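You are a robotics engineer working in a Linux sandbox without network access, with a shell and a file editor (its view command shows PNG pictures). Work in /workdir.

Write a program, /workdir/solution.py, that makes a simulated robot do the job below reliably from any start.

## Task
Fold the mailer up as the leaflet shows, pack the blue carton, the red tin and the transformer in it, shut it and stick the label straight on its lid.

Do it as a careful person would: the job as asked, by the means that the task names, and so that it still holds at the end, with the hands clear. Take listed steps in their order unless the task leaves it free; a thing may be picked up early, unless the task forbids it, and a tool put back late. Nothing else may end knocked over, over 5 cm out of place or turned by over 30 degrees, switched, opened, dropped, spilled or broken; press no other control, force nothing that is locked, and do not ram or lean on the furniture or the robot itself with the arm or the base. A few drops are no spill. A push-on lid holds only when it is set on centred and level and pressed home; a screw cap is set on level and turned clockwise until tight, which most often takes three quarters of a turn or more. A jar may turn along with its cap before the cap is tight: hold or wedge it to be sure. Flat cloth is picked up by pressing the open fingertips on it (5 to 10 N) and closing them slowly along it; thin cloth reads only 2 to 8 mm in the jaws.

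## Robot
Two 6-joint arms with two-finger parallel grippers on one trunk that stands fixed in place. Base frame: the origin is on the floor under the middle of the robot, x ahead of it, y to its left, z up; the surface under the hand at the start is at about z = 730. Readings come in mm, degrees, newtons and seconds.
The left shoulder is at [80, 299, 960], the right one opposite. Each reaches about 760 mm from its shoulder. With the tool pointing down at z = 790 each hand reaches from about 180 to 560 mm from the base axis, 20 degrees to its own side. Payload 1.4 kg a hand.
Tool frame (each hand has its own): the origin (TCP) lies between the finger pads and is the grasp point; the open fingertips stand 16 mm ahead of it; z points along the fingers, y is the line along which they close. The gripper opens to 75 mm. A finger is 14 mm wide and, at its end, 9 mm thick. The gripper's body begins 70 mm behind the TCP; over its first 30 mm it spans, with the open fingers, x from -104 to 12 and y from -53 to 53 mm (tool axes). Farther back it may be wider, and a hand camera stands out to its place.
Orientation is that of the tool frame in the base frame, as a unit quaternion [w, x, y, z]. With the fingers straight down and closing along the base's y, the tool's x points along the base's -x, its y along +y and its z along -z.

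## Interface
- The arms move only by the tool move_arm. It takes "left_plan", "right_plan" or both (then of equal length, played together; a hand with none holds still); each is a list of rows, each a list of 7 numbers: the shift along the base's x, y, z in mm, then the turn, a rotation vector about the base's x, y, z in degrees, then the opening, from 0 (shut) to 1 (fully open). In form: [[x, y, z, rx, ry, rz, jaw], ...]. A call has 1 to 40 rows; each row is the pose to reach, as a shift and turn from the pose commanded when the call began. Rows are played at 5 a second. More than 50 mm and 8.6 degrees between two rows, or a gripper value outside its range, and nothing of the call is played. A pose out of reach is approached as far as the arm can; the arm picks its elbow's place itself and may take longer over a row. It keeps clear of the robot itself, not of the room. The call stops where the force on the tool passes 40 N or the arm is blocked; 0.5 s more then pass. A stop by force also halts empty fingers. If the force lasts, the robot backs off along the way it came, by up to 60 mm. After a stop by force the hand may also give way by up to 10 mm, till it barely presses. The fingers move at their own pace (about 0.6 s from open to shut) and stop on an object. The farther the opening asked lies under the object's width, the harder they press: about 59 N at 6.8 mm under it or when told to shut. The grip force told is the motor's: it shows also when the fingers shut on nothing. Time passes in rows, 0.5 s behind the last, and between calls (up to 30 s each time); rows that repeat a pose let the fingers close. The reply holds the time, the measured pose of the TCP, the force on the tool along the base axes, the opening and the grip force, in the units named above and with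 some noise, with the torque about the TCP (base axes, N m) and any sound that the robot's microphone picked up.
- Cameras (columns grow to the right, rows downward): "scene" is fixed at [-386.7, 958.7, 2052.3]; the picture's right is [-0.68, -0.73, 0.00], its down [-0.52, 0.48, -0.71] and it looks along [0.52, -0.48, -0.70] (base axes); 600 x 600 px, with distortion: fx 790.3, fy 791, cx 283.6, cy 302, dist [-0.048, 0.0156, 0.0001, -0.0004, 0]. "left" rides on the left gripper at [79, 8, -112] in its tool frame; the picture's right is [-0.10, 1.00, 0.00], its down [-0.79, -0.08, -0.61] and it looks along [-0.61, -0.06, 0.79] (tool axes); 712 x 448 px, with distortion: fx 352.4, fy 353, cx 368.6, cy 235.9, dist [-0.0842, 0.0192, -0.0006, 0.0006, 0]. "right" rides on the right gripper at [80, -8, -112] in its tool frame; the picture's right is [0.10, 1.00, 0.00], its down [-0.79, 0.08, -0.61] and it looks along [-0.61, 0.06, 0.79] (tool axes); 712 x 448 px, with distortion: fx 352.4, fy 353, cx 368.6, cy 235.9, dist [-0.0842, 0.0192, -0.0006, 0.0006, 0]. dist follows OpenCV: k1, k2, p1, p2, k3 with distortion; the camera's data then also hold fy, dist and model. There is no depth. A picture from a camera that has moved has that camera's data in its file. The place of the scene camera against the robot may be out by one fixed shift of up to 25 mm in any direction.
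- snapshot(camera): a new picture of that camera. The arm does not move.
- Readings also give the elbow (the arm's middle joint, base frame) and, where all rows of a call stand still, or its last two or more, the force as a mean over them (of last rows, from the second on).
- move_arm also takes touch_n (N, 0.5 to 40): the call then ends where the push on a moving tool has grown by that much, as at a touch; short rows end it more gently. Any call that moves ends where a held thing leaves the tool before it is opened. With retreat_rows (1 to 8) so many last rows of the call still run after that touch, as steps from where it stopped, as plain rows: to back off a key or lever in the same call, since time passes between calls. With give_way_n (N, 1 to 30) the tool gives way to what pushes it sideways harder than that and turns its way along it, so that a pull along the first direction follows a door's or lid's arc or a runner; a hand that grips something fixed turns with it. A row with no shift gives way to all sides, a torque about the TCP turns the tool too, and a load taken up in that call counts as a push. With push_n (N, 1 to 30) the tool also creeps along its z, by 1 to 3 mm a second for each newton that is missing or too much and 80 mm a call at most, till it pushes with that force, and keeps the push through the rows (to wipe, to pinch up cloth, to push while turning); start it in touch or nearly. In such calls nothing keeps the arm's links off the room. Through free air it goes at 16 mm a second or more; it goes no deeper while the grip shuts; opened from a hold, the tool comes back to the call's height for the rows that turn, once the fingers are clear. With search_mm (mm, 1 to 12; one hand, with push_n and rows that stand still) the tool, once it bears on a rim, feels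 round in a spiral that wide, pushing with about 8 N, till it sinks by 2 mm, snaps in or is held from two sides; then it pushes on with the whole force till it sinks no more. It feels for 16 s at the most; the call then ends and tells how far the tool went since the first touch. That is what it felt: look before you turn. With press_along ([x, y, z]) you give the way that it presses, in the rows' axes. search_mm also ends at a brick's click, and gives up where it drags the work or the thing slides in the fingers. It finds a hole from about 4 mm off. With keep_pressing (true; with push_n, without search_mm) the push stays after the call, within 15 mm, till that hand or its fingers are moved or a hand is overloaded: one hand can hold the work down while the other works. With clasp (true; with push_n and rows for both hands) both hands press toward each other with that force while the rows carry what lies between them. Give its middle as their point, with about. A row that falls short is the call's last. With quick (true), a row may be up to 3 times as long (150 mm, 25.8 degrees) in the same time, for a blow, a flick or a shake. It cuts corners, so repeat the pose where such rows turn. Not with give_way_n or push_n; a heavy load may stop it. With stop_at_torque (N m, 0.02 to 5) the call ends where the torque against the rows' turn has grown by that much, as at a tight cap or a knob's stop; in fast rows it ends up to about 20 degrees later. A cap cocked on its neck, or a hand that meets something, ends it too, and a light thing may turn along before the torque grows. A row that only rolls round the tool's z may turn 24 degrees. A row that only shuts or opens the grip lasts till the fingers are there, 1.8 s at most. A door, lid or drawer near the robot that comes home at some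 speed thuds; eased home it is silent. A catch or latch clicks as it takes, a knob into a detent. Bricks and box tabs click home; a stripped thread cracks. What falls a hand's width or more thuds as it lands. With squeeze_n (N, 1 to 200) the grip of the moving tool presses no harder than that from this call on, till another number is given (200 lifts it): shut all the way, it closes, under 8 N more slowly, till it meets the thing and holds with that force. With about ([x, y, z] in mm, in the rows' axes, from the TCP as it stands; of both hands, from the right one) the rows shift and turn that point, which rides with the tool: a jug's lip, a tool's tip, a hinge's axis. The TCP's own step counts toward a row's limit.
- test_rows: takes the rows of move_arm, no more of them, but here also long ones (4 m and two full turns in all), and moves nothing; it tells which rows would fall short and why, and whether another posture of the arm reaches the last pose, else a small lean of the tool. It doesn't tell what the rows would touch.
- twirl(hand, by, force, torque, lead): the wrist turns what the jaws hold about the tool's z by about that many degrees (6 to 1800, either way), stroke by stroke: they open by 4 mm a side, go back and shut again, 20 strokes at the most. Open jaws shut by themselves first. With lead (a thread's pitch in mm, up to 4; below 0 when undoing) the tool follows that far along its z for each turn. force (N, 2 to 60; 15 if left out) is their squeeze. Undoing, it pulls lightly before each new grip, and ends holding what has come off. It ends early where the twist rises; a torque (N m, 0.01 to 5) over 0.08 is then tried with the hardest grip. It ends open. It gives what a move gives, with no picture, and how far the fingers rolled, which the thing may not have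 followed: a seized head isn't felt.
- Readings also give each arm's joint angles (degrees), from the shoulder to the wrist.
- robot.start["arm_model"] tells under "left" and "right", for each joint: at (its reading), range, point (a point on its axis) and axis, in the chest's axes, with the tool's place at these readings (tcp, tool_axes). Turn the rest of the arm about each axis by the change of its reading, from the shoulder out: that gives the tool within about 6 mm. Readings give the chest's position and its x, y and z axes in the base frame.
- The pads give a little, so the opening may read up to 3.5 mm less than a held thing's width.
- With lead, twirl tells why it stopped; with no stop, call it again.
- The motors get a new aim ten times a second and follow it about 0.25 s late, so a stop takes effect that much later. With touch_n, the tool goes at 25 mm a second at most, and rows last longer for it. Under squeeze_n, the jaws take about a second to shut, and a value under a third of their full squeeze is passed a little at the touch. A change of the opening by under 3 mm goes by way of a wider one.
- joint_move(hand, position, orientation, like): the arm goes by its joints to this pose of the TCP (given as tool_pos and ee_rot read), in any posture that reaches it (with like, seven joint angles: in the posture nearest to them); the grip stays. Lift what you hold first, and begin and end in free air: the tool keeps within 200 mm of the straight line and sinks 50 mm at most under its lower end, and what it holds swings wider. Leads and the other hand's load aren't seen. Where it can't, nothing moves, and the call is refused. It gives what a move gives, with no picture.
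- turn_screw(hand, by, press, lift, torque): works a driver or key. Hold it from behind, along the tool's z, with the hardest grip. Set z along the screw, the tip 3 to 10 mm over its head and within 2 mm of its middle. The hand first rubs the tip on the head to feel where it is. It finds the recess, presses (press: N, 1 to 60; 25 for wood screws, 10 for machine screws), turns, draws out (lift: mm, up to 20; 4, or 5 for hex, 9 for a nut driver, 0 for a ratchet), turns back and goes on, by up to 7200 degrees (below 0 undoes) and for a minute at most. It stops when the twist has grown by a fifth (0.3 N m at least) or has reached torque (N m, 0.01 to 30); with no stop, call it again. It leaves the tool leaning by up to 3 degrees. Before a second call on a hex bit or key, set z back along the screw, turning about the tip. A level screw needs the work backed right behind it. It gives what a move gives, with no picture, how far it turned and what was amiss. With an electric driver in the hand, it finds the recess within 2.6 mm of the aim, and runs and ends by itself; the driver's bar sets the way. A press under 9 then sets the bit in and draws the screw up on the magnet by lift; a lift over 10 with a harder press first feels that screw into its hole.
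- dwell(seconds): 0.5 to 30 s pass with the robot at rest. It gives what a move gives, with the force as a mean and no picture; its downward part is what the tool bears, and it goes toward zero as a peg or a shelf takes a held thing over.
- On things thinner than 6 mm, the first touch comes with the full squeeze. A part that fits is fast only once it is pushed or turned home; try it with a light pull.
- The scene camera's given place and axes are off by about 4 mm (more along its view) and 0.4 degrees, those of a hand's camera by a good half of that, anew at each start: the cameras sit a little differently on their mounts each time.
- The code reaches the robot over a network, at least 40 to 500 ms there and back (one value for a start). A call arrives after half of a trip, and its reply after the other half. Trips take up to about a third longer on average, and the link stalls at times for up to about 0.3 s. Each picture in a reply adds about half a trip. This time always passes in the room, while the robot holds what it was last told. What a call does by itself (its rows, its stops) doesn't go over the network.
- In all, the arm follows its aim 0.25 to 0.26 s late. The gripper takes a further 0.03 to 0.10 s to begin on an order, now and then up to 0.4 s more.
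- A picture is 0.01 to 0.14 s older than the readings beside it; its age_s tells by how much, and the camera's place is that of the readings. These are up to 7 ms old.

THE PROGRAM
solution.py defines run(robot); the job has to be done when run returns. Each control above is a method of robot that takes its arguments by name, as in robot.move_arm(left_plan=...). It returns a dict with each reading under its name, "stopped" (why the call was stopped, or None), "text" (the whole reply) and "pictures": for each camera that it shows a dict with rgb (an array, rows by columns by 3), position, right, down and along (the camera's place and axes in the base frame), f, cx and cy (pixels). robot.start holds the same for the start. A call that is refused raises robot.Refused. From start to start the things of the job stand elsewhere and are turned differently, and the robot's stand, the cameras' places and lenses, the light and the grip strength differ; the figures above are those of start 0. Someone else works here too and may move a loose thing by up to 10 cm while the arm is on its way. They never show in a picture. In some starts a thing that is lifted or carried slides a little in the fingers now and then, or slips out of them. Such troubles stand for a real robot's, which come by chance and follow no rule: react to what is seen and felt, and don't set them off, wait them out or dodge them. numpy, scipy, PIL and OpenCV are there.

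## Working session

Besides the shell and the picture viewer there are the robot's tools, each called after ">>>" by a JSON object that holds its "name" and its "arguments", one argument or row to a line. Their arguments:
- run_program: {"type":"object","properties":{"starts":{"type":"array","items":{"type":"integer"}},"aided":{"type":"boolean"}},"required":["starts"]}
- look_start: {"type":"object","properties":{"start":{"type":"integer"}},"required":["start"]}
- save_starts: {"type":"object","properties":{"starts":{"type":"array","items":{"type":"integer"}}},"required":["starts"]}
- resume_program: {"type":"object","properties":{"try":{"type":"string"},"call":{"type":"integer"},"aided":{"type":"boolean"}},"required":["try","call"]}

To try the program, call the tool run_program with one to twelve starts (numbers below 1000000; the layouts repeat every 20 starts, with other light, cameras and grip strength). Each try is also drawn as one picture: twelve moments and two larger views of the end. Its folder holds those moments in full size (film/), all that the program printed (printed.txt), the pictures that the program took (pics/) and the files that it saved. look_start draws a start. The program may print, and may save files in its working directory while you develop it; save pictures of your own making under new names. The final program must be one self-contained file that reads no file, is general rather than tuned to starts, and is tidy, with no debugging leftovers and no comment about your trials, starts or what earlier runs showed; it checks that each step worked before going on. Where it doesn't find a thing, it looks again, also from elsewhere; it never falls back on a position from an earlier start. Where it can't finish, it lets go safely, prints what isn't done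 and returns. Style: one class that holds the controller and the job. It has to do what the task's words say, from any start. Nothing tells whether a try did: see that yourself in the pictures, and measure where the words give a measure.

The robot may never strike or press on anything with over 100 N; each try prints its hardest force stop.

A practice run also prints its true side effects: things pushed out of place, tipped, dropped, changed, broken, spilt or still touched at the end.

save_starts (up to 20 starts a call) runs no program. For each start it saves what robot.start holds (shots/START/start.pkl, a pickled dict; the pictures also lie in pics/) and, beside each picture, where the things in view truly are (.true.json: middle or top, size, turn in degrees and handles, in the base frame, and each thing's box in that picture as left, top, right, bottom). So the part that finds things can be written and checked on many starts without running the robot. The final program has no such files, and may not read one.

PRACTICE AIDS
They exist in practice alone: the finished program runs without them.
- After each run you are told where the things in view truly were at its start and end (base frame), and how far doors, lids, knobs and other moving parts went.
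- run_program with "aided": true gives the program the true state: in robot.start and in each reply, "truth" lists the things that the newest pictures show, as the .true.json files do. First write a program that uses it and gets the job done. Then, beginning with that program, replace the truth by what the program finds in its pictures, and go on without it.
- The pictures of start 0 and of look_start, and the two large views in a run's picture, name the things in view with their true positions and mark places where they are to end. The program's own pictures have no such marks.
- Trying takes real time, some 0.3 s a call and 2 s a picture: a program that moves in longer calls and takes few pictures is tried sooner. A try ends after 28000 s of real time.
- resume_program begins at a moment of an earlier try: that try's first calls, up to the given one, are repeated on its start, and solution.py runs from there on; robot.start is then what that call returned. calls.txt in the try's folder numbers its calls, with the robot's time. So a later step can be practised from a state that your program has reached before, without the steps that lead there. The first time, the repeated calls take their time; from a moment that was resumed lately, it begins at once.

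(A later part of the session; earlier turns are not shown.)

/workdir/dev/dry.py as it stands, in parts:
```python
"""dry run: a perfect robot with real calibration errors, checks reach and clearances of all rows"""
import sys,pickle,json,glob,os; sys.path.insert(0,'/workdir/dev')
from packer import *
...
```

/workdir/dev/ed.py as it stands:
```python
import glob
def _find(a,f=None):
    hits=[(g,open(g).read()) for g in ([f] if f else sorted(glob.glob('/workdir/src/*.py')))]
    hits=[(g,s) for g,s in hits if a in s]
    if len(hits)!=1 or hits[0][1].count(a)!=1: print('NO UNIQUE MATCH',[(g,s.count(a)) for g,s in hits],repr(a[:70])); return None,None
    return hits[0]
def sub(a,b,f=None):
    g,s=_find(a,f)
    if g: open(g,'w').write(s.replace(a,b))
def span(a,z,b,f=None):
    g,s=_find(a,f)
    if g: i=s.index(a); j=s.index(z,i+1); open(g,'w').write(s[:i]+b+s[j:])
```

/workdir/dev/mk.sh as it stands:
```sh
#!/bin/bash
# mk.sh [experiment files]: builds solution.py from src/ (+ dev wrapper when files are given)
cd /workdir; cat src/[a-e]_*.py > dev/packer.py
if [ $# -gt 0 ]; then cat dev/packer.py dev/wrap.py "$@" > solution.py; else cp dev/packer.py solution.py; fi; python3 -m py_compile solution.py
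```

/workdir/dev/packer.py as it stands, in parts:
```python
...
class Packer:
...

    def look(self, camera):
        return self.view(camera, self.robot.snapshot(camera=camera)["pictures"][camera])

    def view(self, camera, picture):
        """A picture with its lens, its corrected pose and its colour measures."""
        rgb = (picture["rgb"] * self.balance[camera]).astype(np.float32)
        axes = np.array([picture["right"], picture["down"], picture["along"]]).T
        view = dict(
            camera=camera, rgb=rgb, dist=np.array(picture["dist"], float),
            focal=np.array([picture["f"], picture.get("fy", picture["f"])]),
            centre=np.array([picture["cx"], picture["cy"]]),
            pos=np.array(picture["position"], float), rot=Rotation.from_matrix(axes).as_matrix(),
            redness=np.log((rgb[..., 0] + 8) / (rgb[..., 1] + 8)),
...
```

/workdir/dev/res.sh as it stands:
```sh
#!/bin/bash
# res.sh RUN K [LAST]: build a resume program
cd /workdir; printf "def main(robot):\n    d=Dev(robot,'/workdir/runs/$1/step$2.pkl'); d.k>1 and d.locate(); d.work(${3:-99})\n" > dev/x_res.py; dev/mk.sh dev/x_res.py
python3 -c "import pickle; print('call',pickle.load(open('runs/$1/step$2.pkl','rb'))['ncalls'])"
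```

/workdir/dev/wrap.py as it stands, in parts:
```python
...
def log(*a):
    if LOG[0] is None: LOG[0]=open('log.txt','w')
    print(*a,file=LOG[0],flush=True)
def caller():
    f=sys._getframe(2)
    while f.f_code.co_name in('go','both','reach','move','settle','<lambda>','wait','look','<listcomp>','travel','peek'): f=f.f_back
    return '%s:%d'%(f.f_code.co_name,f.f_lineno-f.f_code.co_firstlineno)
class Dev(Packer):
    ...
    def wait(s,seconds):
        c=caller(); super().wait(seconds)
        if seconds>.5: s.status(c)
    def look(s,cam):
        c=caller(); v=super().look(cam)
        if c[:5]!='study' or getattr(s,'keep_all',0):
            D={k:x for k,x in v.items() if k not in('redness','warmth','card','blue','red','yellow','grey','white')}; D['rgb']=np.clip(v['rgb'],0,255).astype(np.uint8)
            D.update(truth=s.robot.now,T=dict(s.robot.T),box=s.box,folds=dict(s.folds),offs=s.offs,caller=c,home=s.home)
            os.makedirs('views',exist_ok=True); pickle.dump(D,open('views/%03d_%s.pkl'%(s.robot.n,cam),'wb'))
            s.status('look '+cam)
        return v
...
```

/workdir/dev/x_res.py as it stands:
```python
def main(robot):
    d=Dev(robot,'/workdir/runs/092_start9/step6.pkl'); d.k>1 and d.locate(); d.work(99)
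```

>>> {"name": "resume_program", "arguments": {
  "try": "097_start33",
  "call": 177,
  "aided": true
}}

```text
start 33: the program ran to its end; ended at 491 s after 28 calls; force stops 0; side effects: none; picture: runs/100_start33/film.png
truly, at the start (base frame, mm): mailer middle [374.0, 115.0, 742.0], turned -90.0 degrees; blue carton middle [670.0, 416.0, 749.0], turned -171.0 degrees; mailer inside top [378.0, 115.0, 744.0], turned -90.0 degrees; red tin middle [514.0, 347.0, 751.0], turned 151.0 degrees; transformer middle [449.0, 460.0, 752.0], turned 172.0 degrees; label middle [542.0, -160.0, 816.0], turned -90.0 degrees; mailer left inner wall middle [374.0, 302.0, 742.0], turned to -0.0 degrees (shut 90.0, open 0.0); mailer right front ear middle [287.0, -1.0, 742.0], turned to -0.0 degrees (shut 90.0, open 0.0); mailer left wall top middle [374.0, 270.0, 742.0], turned to -0.0 degrees (shut 90.0, open 0.0); mailer left front ear middle [287.0, 231.0, 742.0], turned to -0.0 degrees (shut 90.0, open 0.0); mailer right outer wall middle [374.0, -8.0, 742.0], turned to 0.0 degrees (shut 90.0, open 0.0); mailer left outer wall middle [374.0, 238.0, 742.0], turned to 0.0 degrees (shut 90.0, open 0.0); mailer right wall top middle [374.0, -40.0, 742.0], turned to -0.0 degrees (shut 90.0, open 0.0); mailer right inner wall middle [374.0, -72.0, 742.0], turned to -0.0 degrees (shut 90.0, open 0.0); mailer front wall middle [286.0, 115.0, 742.0], turned to 0.0 degrees (shut 90.0, open 0.0); mailer left back ear middle [461.0, 231.0, 742.0], turned to 0.0 degrees (shut 90.0, open 0.0)
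truly, at the end (base frame, mm): mailer middle [378.0, 108.0, 742.0], turned -89.0 degrees; blue carton middle [672.0, 416.0, 749.0], turned -174.0 degrees; mailer inside top [382.0, 109.0, 744.0], turned -89.0 degrees; red tin middle [514.0, 346.0, 751.0], turned 153.0 degrees; transformer middle [449.0, 460.0, 752.0], turned 171.0 degrees; label middle [542.0, -160.0, 816.0], turned -90.0 degrees; mailer right lid wing middle [446.0, 7.0, 859.0], turned to -0.6 degrees (shut 90.0, open 0.0); mailer right wall top middle [380.0, 18.0, 800.0], turned to 92.3 degrees (shut 90.0, open 0.0); mailer right outer wall middle [380.0, 15.0, 772.0], turned to 89.5 degrees (shut 90.0, open 0.0); mailer right inner wall middle [380.0, 22.0, 772.0], turned to 87.0 degrees (shut 90.0, open 0.0); mailer left lid wing middle [441.0, 213.0, 859.0], turned to -1.2 degrees (shut 90.0, open 0.0); mailer tuck flap middle [449.0, 110.0, 940.0], turned to -0.0 degrees (shut 90.0, open 0.0); mailer lid middle [443.0, 110.0, 858.0], turned to -0.6 degrees (shut 90.0, open 0.0); label feeder middle [580.0, -160.0, 778.0], turned -90.0 degrees; mailer left back ear middle [410.0, 199.0, 772.0], turned to 89.5 degrees (shut 90.0, open 0.0); mailer front wall middle [317.0, 107.0, 771.0], turned to 86.1 degrees (shut 90.0, open 0.0)
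truly, parts that move: mailer left inner wall turns from 90 (shut) to 0 (open) degrees: -0 at the start, -0 to 109.8 on the way, 86.5 at the end; mailer right front ear turns from 90 (shut) to 0 (open) degrees: -0 at the start, -13.7 to 163.4 on the way, 89.5 at the end; mailer left wall top turns from 90 (shut) to 0 (open) degrees: -0 at the start, -0 to 98.2 on the way, 92.8 at the end; mailer left front ear turns from 90 (shut) to 0 (open) degrees: -0 at the start, -13.7 to 161.4 on the way, 89.5 at the end; mailer right outer wall turns from 90 (shut) to 0 (open) degrees: 0 at the start, 0 to 90.5 on the way, 89.5 at the end; mailer left outer wall turns from 90 (shut) to 0 (open) degrees: 0 at the start, -0.9 to 90.5 on the way, 89.5 at the end; mailer right wall top turns from 90 (shut) to 0 (open) degrees: -0 at the start, -0 to 98.6 on the way, 92.3 at the end; mailer right inner wall turns from 90 (shut) to 0 (open) degrees: -0 at the start, -0 to 112.9 on the way, 87 at the end
```

```bash
cd /workdir; cat runs/100_start33/log.txt | cut -c1-200
```

```text
#178 main:3 M(378,108,742) y1 t0 F=86.1 tL=92.8 iL=86.5 r e(0,0,-1) F(-3,-1,-1) w74.7
#179 main:3 tR=92.3 iR=87 l e(-0,0,2) F(-2,-0,-2) w0.0
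#180 main:8 l e(-1,-0,0) F(-3,-0,-1) w75.0
0 q [ -9.   28.6  76.7  64.5  90.8 -14.1] [-8.9, 28.9, 0.0, 76.2, 64.7, 91.1, -14.2] 469.7
#181 main:8 l e(1,1,-1) F(3,1,-0) w75.0
1 q [-12.1  47.1  67.4  39.2  86.9 -15.7] [-11.9, 46.7, 0.0, 67.8, 39.1, 87.1, -15.5] 471.6
#182 main:8 l e(-6,1,-5) F(-7,-1,0) w75.0
2 q [-8.9 70.9 26.3 49.8 90.6 -9. ] [-8.8, 69.9, 0.0, 27.6, 47.9, 90.5, -9.2] 476.1
   off [41.1  4.5  6. ] age 0.021 [541.8 402.9 902.3] [ 54.3  -0.3 -18.2]
   off [32.7  0.6  6. ] age 0.02 [539.  402.7 900.5] [ 54.   -0.4 -19.3]
   off [21.4 -2.5  6. ] age 0.027 [538.9 402.7 900.5] [ 53.9  -0.4 -19.3]
#186 main:14
   off [-1.7 -5.   6. ] age 0.038 [539.7 402.7 901.5] [ 54.   -0.4 -19. ]
#188 main:8 l e(1,1,3) F(5,1,-0) w75.0
3 q [-12.1  53.5  58.5  43.2  86.9 -15.8] [-12.0, 53.6, 0.0, 58.9, 42.9, 87.2, -15.2] 480.2
   off [-49.9  -7.1   6. ] age 0.047 [472.  425.4 910.7] [ 50.3  -4.3 -27. ]
   off [-35.6  -6.2   6. ] age 0.033 [472.1 425.4 910.8] [ 50.4  -4.3 -27. ]
   off [-18.9  -4.7   6. ] age 0.019 [472.2 425.5 910.8] [ 50.4  -4.3 -27. ]
#192 main:14
   off [-8.4 -3.6  6. ] age 0.044 [470.7 425.5 910.1] [ 50.2  -4.3 -27.2]
#194 main:8 l e(-0,-1,-2) F(-6,-1,-2) w75.0
4 q [-11.2  54.9  39.5  75.4  90.4 -16.2] [-11.5, 54.0, 0.0, 40.6, 74.5, 90.1, -16.2] 484.2
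   off [-7.5 -5.8  6. ] age 0.019 [ 436.2  419.4 1006.7] [ 42.3  -4.7 -38.4]
   off [-7.5 -5.9  6. ] age 0.036 [ 436.2  419.4 1006.7] [ 42.3  -4.7 -38.4]
   off [-7.5 -5.8  6. ] age 0.042 [ 436.3  419.4 1006.7] [ 42.3  -4.7 -38.4]
#198 main:14
   off [-7.5 -5.9  6. ] age 0.03 [ 436.3  419.4 1006.6] [ 42.3  -4.7 -38.4]
#200 main:8 l e(2,-0,1) F(4,1,0) w75.0
5 q [-11.6  48.3  65.7  40.2  87.1 -15.7] [-11.5, 48.3, 0.0, 65.4, 40.8, 87.5, -15.8] 488.3
   off [-9.6 -4.3  6. ] age 0.035 [459.3 421.3 923.3] [ 50.6  -4.8 -26.4]
   off [-9.4 -4.6  6. ] age 0.018 [459.3 421.2 923.3] [ 50.6  -4.8 -26.4]
   off [-9.4 -4.6  6. ] age 0.035 [459.3 421.2 923.3] [ 50.6  -4.8 -26.4]
#204 main:14
   off [-9.5 -4.6  6. ] age 0.023 [459.2 421.2 923.2] [ 50.6  -4.8 -26.4]
real 753 s
```

```bash
cd /workdir; ls runs/100_start33/pics | head -30 | tr '\n' ' '; echo; ls runs/097_start24/pics | wc -l; ls runs/097_start24/views | wc -l; python3 - <<'E'
import cv2,glob,numpy as np
fs=sorted(glob.glob('/workdir/runs/100_start33/pics/*left*.png')); G=[cv2.cvtColor(cv2.imread(f),cv2.COLOR_BGR2GRAY).astype(np.float32) for f in fs]
for f,a,b in zip(fs[1:],G,G[1:]):
    print(f[-12:],np.round(cv2.phaseCorrelate(a[:200],b[:200])[0],1),np.mean(np.abs(cv2.blur(a-b,(5,5)))>12).round(4))
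E
```

```text
223_left.json 223_left.png 224_left.json 224_left.png 225_left.json 225_left.png 227_left.json 227_left.png 229_left.json 229_left.png 230_left.json 230_left.png 232_left.json 232_left.png 234_left.json 234_left.png 236_left.json 236_left.png 237_left.json 237_left.png 238_left.json 238_left.png 240_left.json 240_left.png 242_left.json 242_left.png 243_left.json 243_left.png 244_left.json 244_left.png 
142
49
224_left.png [-0.2 -1.7] 0.0757
225_left.png [ -2.4 -19.3] 0.7244
227_left.png [0.8 0. ] 0.6257
229_left.png [ 0.2 -0. ] 0.6005
230_left.png [ 3.8 16.9] 0.3169
232_left.png [ 3.9 17.3] 0.3481
234_left.png [ 3.3 14.4] 0.3401
236_left.png [-0.1  0.6] 0.6173
237_left.png [-0. -0.] 0.0
238_left.png [-0. -0.] 0.0
240_left.png [ 0. -0.] 0.0
242_left.png [-0.1 -0.1] 0.5978
243_left.png [0. 0.] 0.2411
244_left.png [-0.  0.] 0.0
246_left.png [0.  0.1] 0.0001
```

```bash
cd /workdir; python3 - <<'E'
import cv2,glob,numpy as np
fs=sorted(glob.glob('/workdir/runs/100_start33/pics/*left*.png'))
def f(p):
    g=np.log(cv2.imread(p)[:200,:,1]+8.); return (cv2.GaussianBlur(g,(0,0),1.5)-cv2.GaussianBlur(g,(0,0),5)).ravel()
G=[f(p) for p in fs]
print([round(np.corrcoef(a,b)[0,1],3).item() for a,b in zip(G,G[1:])])
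E
python3 - <<'E'
import sys; sys.path.insert(0,'/workdir/dev')
from ed import *
sub('''    def look(self, camera):
        return self.view(camera, self.robot.snapshot(camera=camera)["pictures"][camera])
''','''    def look(self, camera):
        """A view taken once the picture stands still, since the hand may come to rest later than its readings."""
        details = []
        for _ in range(6):
            picture = self.robot.snapshot(camera=camera)["pictures"][camera]
            green = np.log(picture["rgb"][:200, :, 1] + 8.0)
            details.append((cv2.GaussianBlur(green, (0, 0), 1.5) - cv2.GaussianBlur(green, (0, 0), 5)).ravel())
            if len(details) > 1 and np.corrcoef(details[-2:])[0, 1] > 0.9:
                break
            self.wait(0.5)
        return self.view(camera, picture)
''')
sub("c=caller(); v=super().look(cam)","c=caller(); n=s.robot.n; v=super().look(cam)\n        if s.robot.n>n+3: log('  unsteady',c,(s.robot.n-n+1)//2)",'/workdir/dev/wrap.py')
E
dev/res.sh 097_start33 6
```

```text
[0.662, 0.074, 0.013, 0.051, 0.035, 0.015, 0.006, 0.078, 0.998, 0.998, 0.997, 0.125, 0.994, 0.998, 0.995]
call 177
```

>>> {"name": "resume_program", "arguments": {
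  "try": "097_start33",
  "call": 177,
  "aided": true
}}

```text
start 33: the program ran to its end; ended at 705 s after 115 calls; force stops 0; side effects: none; picture: runs/101_start33/film.png
truly, at the start (base frame, mm): mailer middle [374.0, 115.0, 742.0], turned -90.0 degrees; blue carton middle [670.0, 416.0, 749.0], turned -171.0 degrees; mailer inside top [378.0, 115.0, 744.0], turned -90.0 degrees; red tin middle [514.0, 347.0, 751.0], turned 151.0 degrees; transformer middle [449.0, 460.0, 752.0], turned 172.0 degrees; label middle [542.0, -160.0, 816.0], turned -90.0 degrees; mailer left inner wall middle [374.0, 302.0, 742.0], turned to -0.0 degrees (shut 90.0, open 0.0); mailer right front ear middle [287.0, -1.0, 742.0], turned to -0.0 degrees (shut 90.0, open 0.0); mailer left wall top middle [374.0, 270.0, 742.0], turned to -0.0 degrees (shut 90.0, open 0.0); mailer left front ear middle [287.0, 231.0, 742.0], turned to -0.0 degrees (shut 90.0, open 0.0); mailer right outer wall middle [374.0, -8.0, 742.0], turned to 0.0 degrees (shut 90.0, open 0.0); mailer left outer wall middle [374.0, 238.0, 742.0], turned to 0.0 degrees (shut 90.0, open 0.0); mailer right wall top middle [374.0, -40.0, 742.0], turned to -0.0 degrees (shut 90.0, open 0.0); mailer right inner wall middle [374.0, -72.0, 742.0], turned to -0.0 degrees (shut 90.0, open 0.0); mailer front wall middle [286.0, 115.0, 742.0], turned to 0.0 degrees (shut 90.0, open 0.0); mailer left back ear middle [461.0, 231.0, 742.0], turned to 0.0 degrees (shut 90.0, open 0.0)
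truly, at the end (base frame, mm): mailer middle [383.0, 98.0, 742.0], turned -98.0 degrees; blue carton middle [401.0, 140.0, 755.0], turned -179.0 degrees; mailer inside top [387.0, 97.0, 744.0], turned -98.0 degrees; red tin middle [514.0, 346.0, 751.0], turned 153.0 degrees; transformer middle [449.0, 460.0, 752.0], turned 171.0 degrees; label middle [542.0, -160.0, 816.0], turned -90.0 degrees; mailer left wall top middle [396.0, 187.0, 800.0], turned to 92.7 degrees (shut 90.0, open 0.0); mailer tuck flap middle [452.0, 88.0, 940.0], turned to -0.0 degrees (shut 90.0, open 0.0); mailer lid middle [448.0, 89.0, 858.0], turned to -0.1 degrees (shut 90.0, open 0.0); mailer front wall middle [323.0, 107.0, 771.0], turned to 86.1 degrees (shut 90.0, open 0.0); mailer left front ear middle [362.0, 192.0, 772.0], turned to 89.5 degrees (shut 90.0, open 0.0); mailer left lid wing middle [463.0, 191.0, 859.0], turned to 0.0 degrees (shut 90.0, open 0.0); mailer right lid wing middle [433.0, -14.0, 859.0], turned to -0.6 degrees (shut 90.0, open 0.0); mailer left inner wall middle [396.0, 184.0, 772.0], turned to 86.6 degrees (shut 90.0, open 0.0); mailer left outer wall middle [397.0, 191.0, 772.0], turned to 89.5 degrees (shut 90.0, open 0.0); mailer right wall top middle [370.0, 9.0, 800.0], turned to 92.3 degrees (shut 90.0, open 0.0)
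truly, parts that move: mailer left inner wall turns from 90 (shut) to 0 (open) degrees: -0 at the start, -0 to 86.6 on the way, 86.6 at the end; mailer right front ear turns from 90 (shut) to 0 (open) degrees: -0 at the start, -0 to 89.5 on the way, 89.5 at the end; mailer left wall top turns from 90 (shut) to 0 (open) degrees: -0 at the start, -0 to 92.8 on the way, 92.7 at the end; mailer left front ear turns from 90 (shut) to 0 (open) degrees: -0 at the start, -0 to 89.5 on the way, 89.5 at the end; mailer right outer wall turns from 90 (shut) to 0 (open) degrees: 0 at the start, 0 to 89.5 on the way, 89.5 at the end; mailer left outer wall turns from 90 (shut) to 0 (open) degrees: 0 at the start, 0 to 89.5 on the way, 89.5 at the end; mailer right wall top turns from 90 (shut) to 0 (open) degrees: -0 at the start, -0 to 92.3 on the way, 92.3 at the end; mailer right inner wall turns from 90 (shut) to 0 (open) degrees: -0 at the start, -0 to 87 on the way, 87 at the end
```

```bash
cd /workdir; cat runs/101_start33/log.txt | grep -v "look l\|look r\|stow:\|locate:\|pick:\|fold_wings\|shut_lid\|take_label" | cut -c1-150
```

```text
  located [369.2 105.3   1.5] err [ 0.2 -2.1  0.6] n 304 
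== step 6 packing the goods call 184 clock 473 real 14
#185 pack_goods:1 r e(0,1,1) F(3,1,1) w74.7
#186 pack_goods:3 l e(-0,1,-0) F(-2,-0,-2) w75.0
  bench 386.0 abs 501
#190 find_good:7 l e(-0,1,1) F(2,0,-1) w75.0
  fit tran [ 82.7 353.3  11. ] [-8.3  0.   0. ] q 0.59 err [2.9 1.3 0. ] 1
#194 find_good:7 l e(1,1,1) F(-4,-1,-0) w75.0
  fit red  [142.5 237.5  10. ] [8.5 0.  0. ] q 0.91 err [0.6 1.  0. ] 36
#198 find_good:7 F=86.1 l e(1,-2,-1) F(-4,-2,-0) w75.0
  fit blue [305.7 303.2   8.1] [185.4   1.1  12.4] q 0.80 err [4.  0.8 0.1] -1
  grasp h5 p42 r8 #1
  fit blue [306.9 306.4   9. ] [186.9   1.   12.9] q 0.85 err [5.2 4.1 1. ] 1
  travel #3 r14
  travel #1 r18
  located [373.6  96.   -8. ] err [-0.4 -1.3  0.2] n 366 lid 3
  fit blue [12.5 42.3 13.6] [179.6   0.    0. ] q 0.45 err [-0.2 -3.1 -0.4] -1
  grasp h19 p48 roll r3 #311
  fit blue [51.1 53.8 13.6] [187.9   0.    0. ] q -0.48 err [39.6  2.9 -0.4] 7
  fit blue [41.6 54.3  7. ] [190.8   0.2  26.4] q -0.31 err [30.3  4.7 -7. ] 10
#231 find_good:7 l e(-0,0,0) F(-2,1,1) w75.0
  fit blue [12.2 45.4 13.6] [181.   0.   0.] q 0.69 err [-0.1 -0.  -0.4] 0
  grasp h21 p48 roll r2 #317
  fit blue [46.6 53.  13.6] [188.7   0.    0. ] q -0.41 err [35.   2.7 -0.4] 8
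  fit blue [43.  54.9  4.9] [191.3  -0.3  29.5] q -0.21 err [31.8  5.1 -9.1] 10
#242 find_good:7 l e(-2,1,-0) F(-3,1,-0) w75.0
  fit blue [12.1 45.4 13.6] [181.   0.   0.] q 0.69 err [-0.1 -0.  -0.4] 0
  grasp h21 p48 roll r3 #317
  fit blue [51.  54.9 13.6] [188.8   0.    0. ] q -0.46 err [39.7  4.  -0.4] 8
  fit blue [40.1 54.3  7.7] [191.8  -0.4  26.6] q -0.30 err [28.8  4.9 -6.3] 11
#253 find_good:7 l e(-1,1,0) F(-2,1,-1) w75.0
  fit blue [12.4 45.3 13.6] [181.1   0.    0. ] q 0.70 err [ 0.1 -0.2 -0.4] 0
  grasp h21 p48 roll r3 #317
  fit blue [45.6 53.4 13.6] [188.5   0.    0. ] q -0.40 err [34.1  3.2 -0.4] 7
  fit blue [40.8 55.1  5.5] [190.7  -0.   29.6] q -0.22 err [29.6  5.6 -8.5] 10
#265 find_good:7 l e(-1,-0,1) F(-2,1,-1) w75.0
  fit blue [12.3 45.4 13.6] [180.9   0.    0. ] q 0.71 err [-0.  -0.1 -0.4] -0
  grasp h20 p48 roll r2 #317
  fit blue [43.5 50.8 13.6] [188.   0.   0.] q -0.35 err [31.7  1.  -0.4] 7
  fit blue [47.1 53.6  6. ] [187.7   3.   14. ] q -0.22 err [35.6  3.3 -8. ] 7
#275 find_good:7 l e(-1,1,1) F(-2,1,-1) w75.0
  fit blue [12.4 45.5 13.6] [181.2   0.    0. ] q 0.69 err [ 0.1  0.  -0.4] 0
  grasp h21 p48 roll r2 #317
  fit blue [47.5 53.6 13.6] [188.7   0.    0. ] q -0.41 err [36.   3.2 -0.4] 8
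  fit blue [43.  56.4  5.2] [194.2  -0.7  28.9] q -0.21 err [32.   6.6 -8.8] 13
#286 find_good:7 l e(-0,0,-1) F(-1,0,-2) w75.0
  fit blue [12.4 45.7 13.6] [181.   0.   0.] q 0.70 err [ 0.2  0.2 -0.4] -0
FAILED Failed('the blue carton could not be packed') check:891 < pack:1495 < pack_goods:1507 < work:1738 < main:1749 < run:1742
real 371 s
```

```bash
cd /workdir; ls; ls runs | tail -8; grep -v "look l\|look r" runs/101_start33/log.txt | head -120
```

```text
__pycache__
dev
pics
runs
shots
solution.py
src
start0
097_start33
097_start36
097_start38
097_start39
098_start9
099_start9
100_start33
101_start33
#178 locate:3 M(378,108,742) y1 t0 tL=92.8 iL=86.5 tR=92.3 iR=87 l e(-0,-1,1) F(1,1,0) w75.0 r e(-1,1,-0) F(-1,-0,-1) w74.7
  located [369.2 105.3   1.5] err [ 0.2 -2.1  0.6] n 304 
== step 6 packing the goods call 184 clock 473 real 14
#185 pack_goods:1 r e(0,1,1) F(3,1,1) w74.7
#186 pack_goods:3 l e(-0,1,-0) F(-2,-0,-2) w75.0
  bench 386.0 abs 501
#190 find_good:7 l e(-0,1,1) F(2,0,-1) w75.0
  fit tran [ 82.7 353.3  11. ] [-8.3  0.   0. ] q 0.59 err [2.9 1.3 0. ] 1
#194 find_good:7 l e(1,1,1) F(-4,-1,-0) w75.0
  fit red  [142.5 237.5  10. ] [8.5 0.  0. ] q 0.91 err [0.6 1.  0. ] 36
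#198 find_good:7 F=86.1 l e(1,-2,-1) F(-4,-2,-0) w75.0
  fit blue [305.7 303.2   8.1] [185.4   1.1  12.4] q 0.80 err [4.  0.8 0.1] -1
  grasp h5 p42 r8 #1
#202 pick:16 l e(-2,-0,-4) F(-5,-0,-1) w75.0
#203 pick:17 l e(0,1,-1) F(1,-0,1) w75.0
  fit blue [306.9 306.4   9. ] [186.9   1.   12.9] q 0.85 err [5.2 4.1 1. ] 1
#207 pick:23 l e(-0,1,-1) F(-2,-1,1) w75.0
#208 pick:30 l e(-2,-0,-1) F(5,-0,2) w54.0
#209 pick:35 blue(656,405,808 y-174 t18) l e(-4,-0,-1) F(-3,-0,-0) w54.0
  travel #3 r14
#210 stow:15 M(381,86,742) y-7 t0 wL=0 blue(406,131,859 y-180 t5) l e(-2,3,-2) F(-1,1,2) w54.0
#211 stow:18 blue(396,138,820 y-180 t7) l e(2,0,1) F(-0,1,1) w54.0
#212 stow:18 l e(2,-0,2) F(-0,0,-2) w54.0
#213 stow:19 M(384,93,742) y-7 t0 blue(400,138,765 y-179 t7) l e(1,-0,-1) F(-1,-0,2) w54.0
#214 stow:20 M(384,93,743) y-7 t1 blue(401,139,760 y-180 t7) l e(1,-1,-1) F(-4,-1,7) w54.0
#215 stow:21 M(383,98,742) y-8 t0 blue(401,140,755 y-179 t0) l e(-0,0,2) F(0,-0,-2) w60.3
  travel #1 r18
#216 stow:24 l e(-0,1,-0) F(-4,-1,-1) w75.0
#217 locate:3 l e(-0,1,-0) F(-2,-0,-1) w75.0 r e(0,1,0) F(-0,0,0) w74.7
  located [373.6  96.   -8. ] err [-0.4 -1.3  0.2] n 366 lid 3
  fit blue [12.5 42.3 13.6] [179.6   0.    0. ] q 0.45 err [-0.2 -3.1 -0.4] -1
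  grasp h19 p48 roll r3 #311
#224 pick:16 l e(0,1,-1) F(-0,1,1) w75.0
#225 pick:17 l e(-1,2,-1) F(0,-0,1) w75.0
#226 pick:17 l e(0,1,0) F(-0,-1,-0) w75.0
  fit blue [51.1 53.8 13.6] [187.9   0.    0. ] q -0.48 err [39.6  2.9 -0.4] 7
  fit blue [41.6 54.3  7. ] [190.8   0.2  26.4] q -0.31 err [30.3  4.7 -7. ] 10
#230 pick:20 l e(-0,1,2) F(1,0,-2) w75.0
#231 find_good:7 l e(-0,0,0) F(-2,1,1) w75.0
  fit blue [12.2 45.4 13.6] [181.   0.   0.] q 0.69 err [-0.1 -0.  -0.4] 0
  grasp h21 p48 roll r2 #317
#235 pick:16 l e(0,1,0) F(-0,0,2) w75.0
#236 pick:17 l e(1,1,-0) F(-0,0,1) w75.0
#237 pick:17 l e(1,2,-0) F(-1,0,1) w75.0
  fit blue [46.6 53.  13.6] [188.7   0.    0. ] q -0.41 err [35.   2.7 -0.4] 8
  fit blue [43.  54.9  4.9] [191.3  -0.3  29.5] q -0.21 err [31.8  5.1 -9.1] 10
#241 pick:20 l e(-1,1,2) F(1,-1,-2) w75.0
#242 find_good:7 l e(-2,1,-0) F(-3,1,-0) w75.0
  fit blue [12.1 45.4 13.6] [181.   0.   0.] q 0.69 err [-0.1 -0.  -0.4] 0
  grasp h21 p48 roll r3 #317
#246 pick:16 l e(3,0,1) F(-1,2,2) w75.0
#247 pick:17 l e(-1,1,-0) F(-0,1,0) w75.0
#248 pick:17 l e(-0,1,1) F(0,-1,1) w75.0
  fit blue [51.  54.9 13.6] [188.8   0.    0. ] q -0.46 err [39.7  4.  -0.4] 8
  fit blue [40.1 54.3  7.7] [191.8  -0.4  26.6] q -0.30 err [28.8  4.9 -6.3] 11
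#252 pick:20 l e(-1,1,2) F(1,-1,-2) w75.0
#253 find_good:7 l e(-1,1,0) F(-2,1,-1) w75.0
  fit blue [12.4 45.3 13.6] [181.1   0.    0. ] q 0.70 err [ 0.1 -0.2 -0.4] 0
  grasp h21 p48 roll r3 #317
#257 pick:16 l e(3,-0,1) F(-2,2,1) w75.0
#258 pick:17 l e(0,-0,-1) F(0,0,2) w75.0
  unsteady pick:18 3
  fit blue [45.6 53.4 13.6] [188.5   0.    0. ] q -0.40 err [34.1  3.2 -0.4] 7
  fit blue [40.8 55.1  5.5] [190.7  -0.   29.6] q -0.22 err [29.6  5.6 -8.5] 10
#264 pick:20 l e(2,0,3) F(1,1,-1) w75.0
#265 find_good:7 l e(-1,-0,1) F(-2,1,-1) w75.0
  fit blue [12.3 45.4 13.6] [180.9   0.    0. ] q 0.71 err [-0.  -0.1 -0.4] -0
  grasp h20 p48 roll r2 #317
#269 pick:16 l e(1,-0,-1) F(1,0,1) w75.0
#270 pick:17 l e(0,0,-0) F(-0,-1,2) w75.0
  fit blue [43.5 50.8 13.6] [188.   0.   0.] q -0.35 err [31.7  1.  -0.4] 7
  fit blue [47.1 53.6  6. ] [187.7   3.   14. ] q -0.22 err [35.6  3.3 -8. ] 7
#274 pick:20 l e(0,1,1) F(1,0,-2) w75.0
#275 find_good:7 l e(-1,1,1) F(-2,1,-1) w75.0
  fit blue [12.4 45.5 13.6] [181.2   0.    0. ] q 0.69 err [ 0.1  0.  -0.4] 0
  grasp h21 p48 roll r2 #317
#279 pick:16 l e(0,1,0) F(1,-2,0) w75.0
#280 pick:17 l e(-1,2,-1) F(-1,1,1) w75.0
#281 pick:17 l e(-0,1,-0) F(0,-1,1) w75.0
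  fit blue [47.5 53.6 13.6] [188.7   0.    0. ] q -0.41 err [36.   3.2 -0.4] 8
  fit blue [43.  56.4  5.2] [194.2  -0.7  28.9] q -0.21 err [32.   6.6 -8.8] 13
#285 pick:20 l e(1,1,1) F(-0,2,-2) w75.0
#286 find_good:7 l e(-0,0,-1) F(-1,0,-2) w75.0
  fit blue [12.4 45.7 13.6] [181.   0.   0.] q 0.70 err [ 0.2  0.2 -0.4] -0
FAILED Failed('the blue carton could not be packed') check:891 < pack:1495 < pack_goods:1507 < work:1738 < main:1749 < run:1742
real 371 s
```

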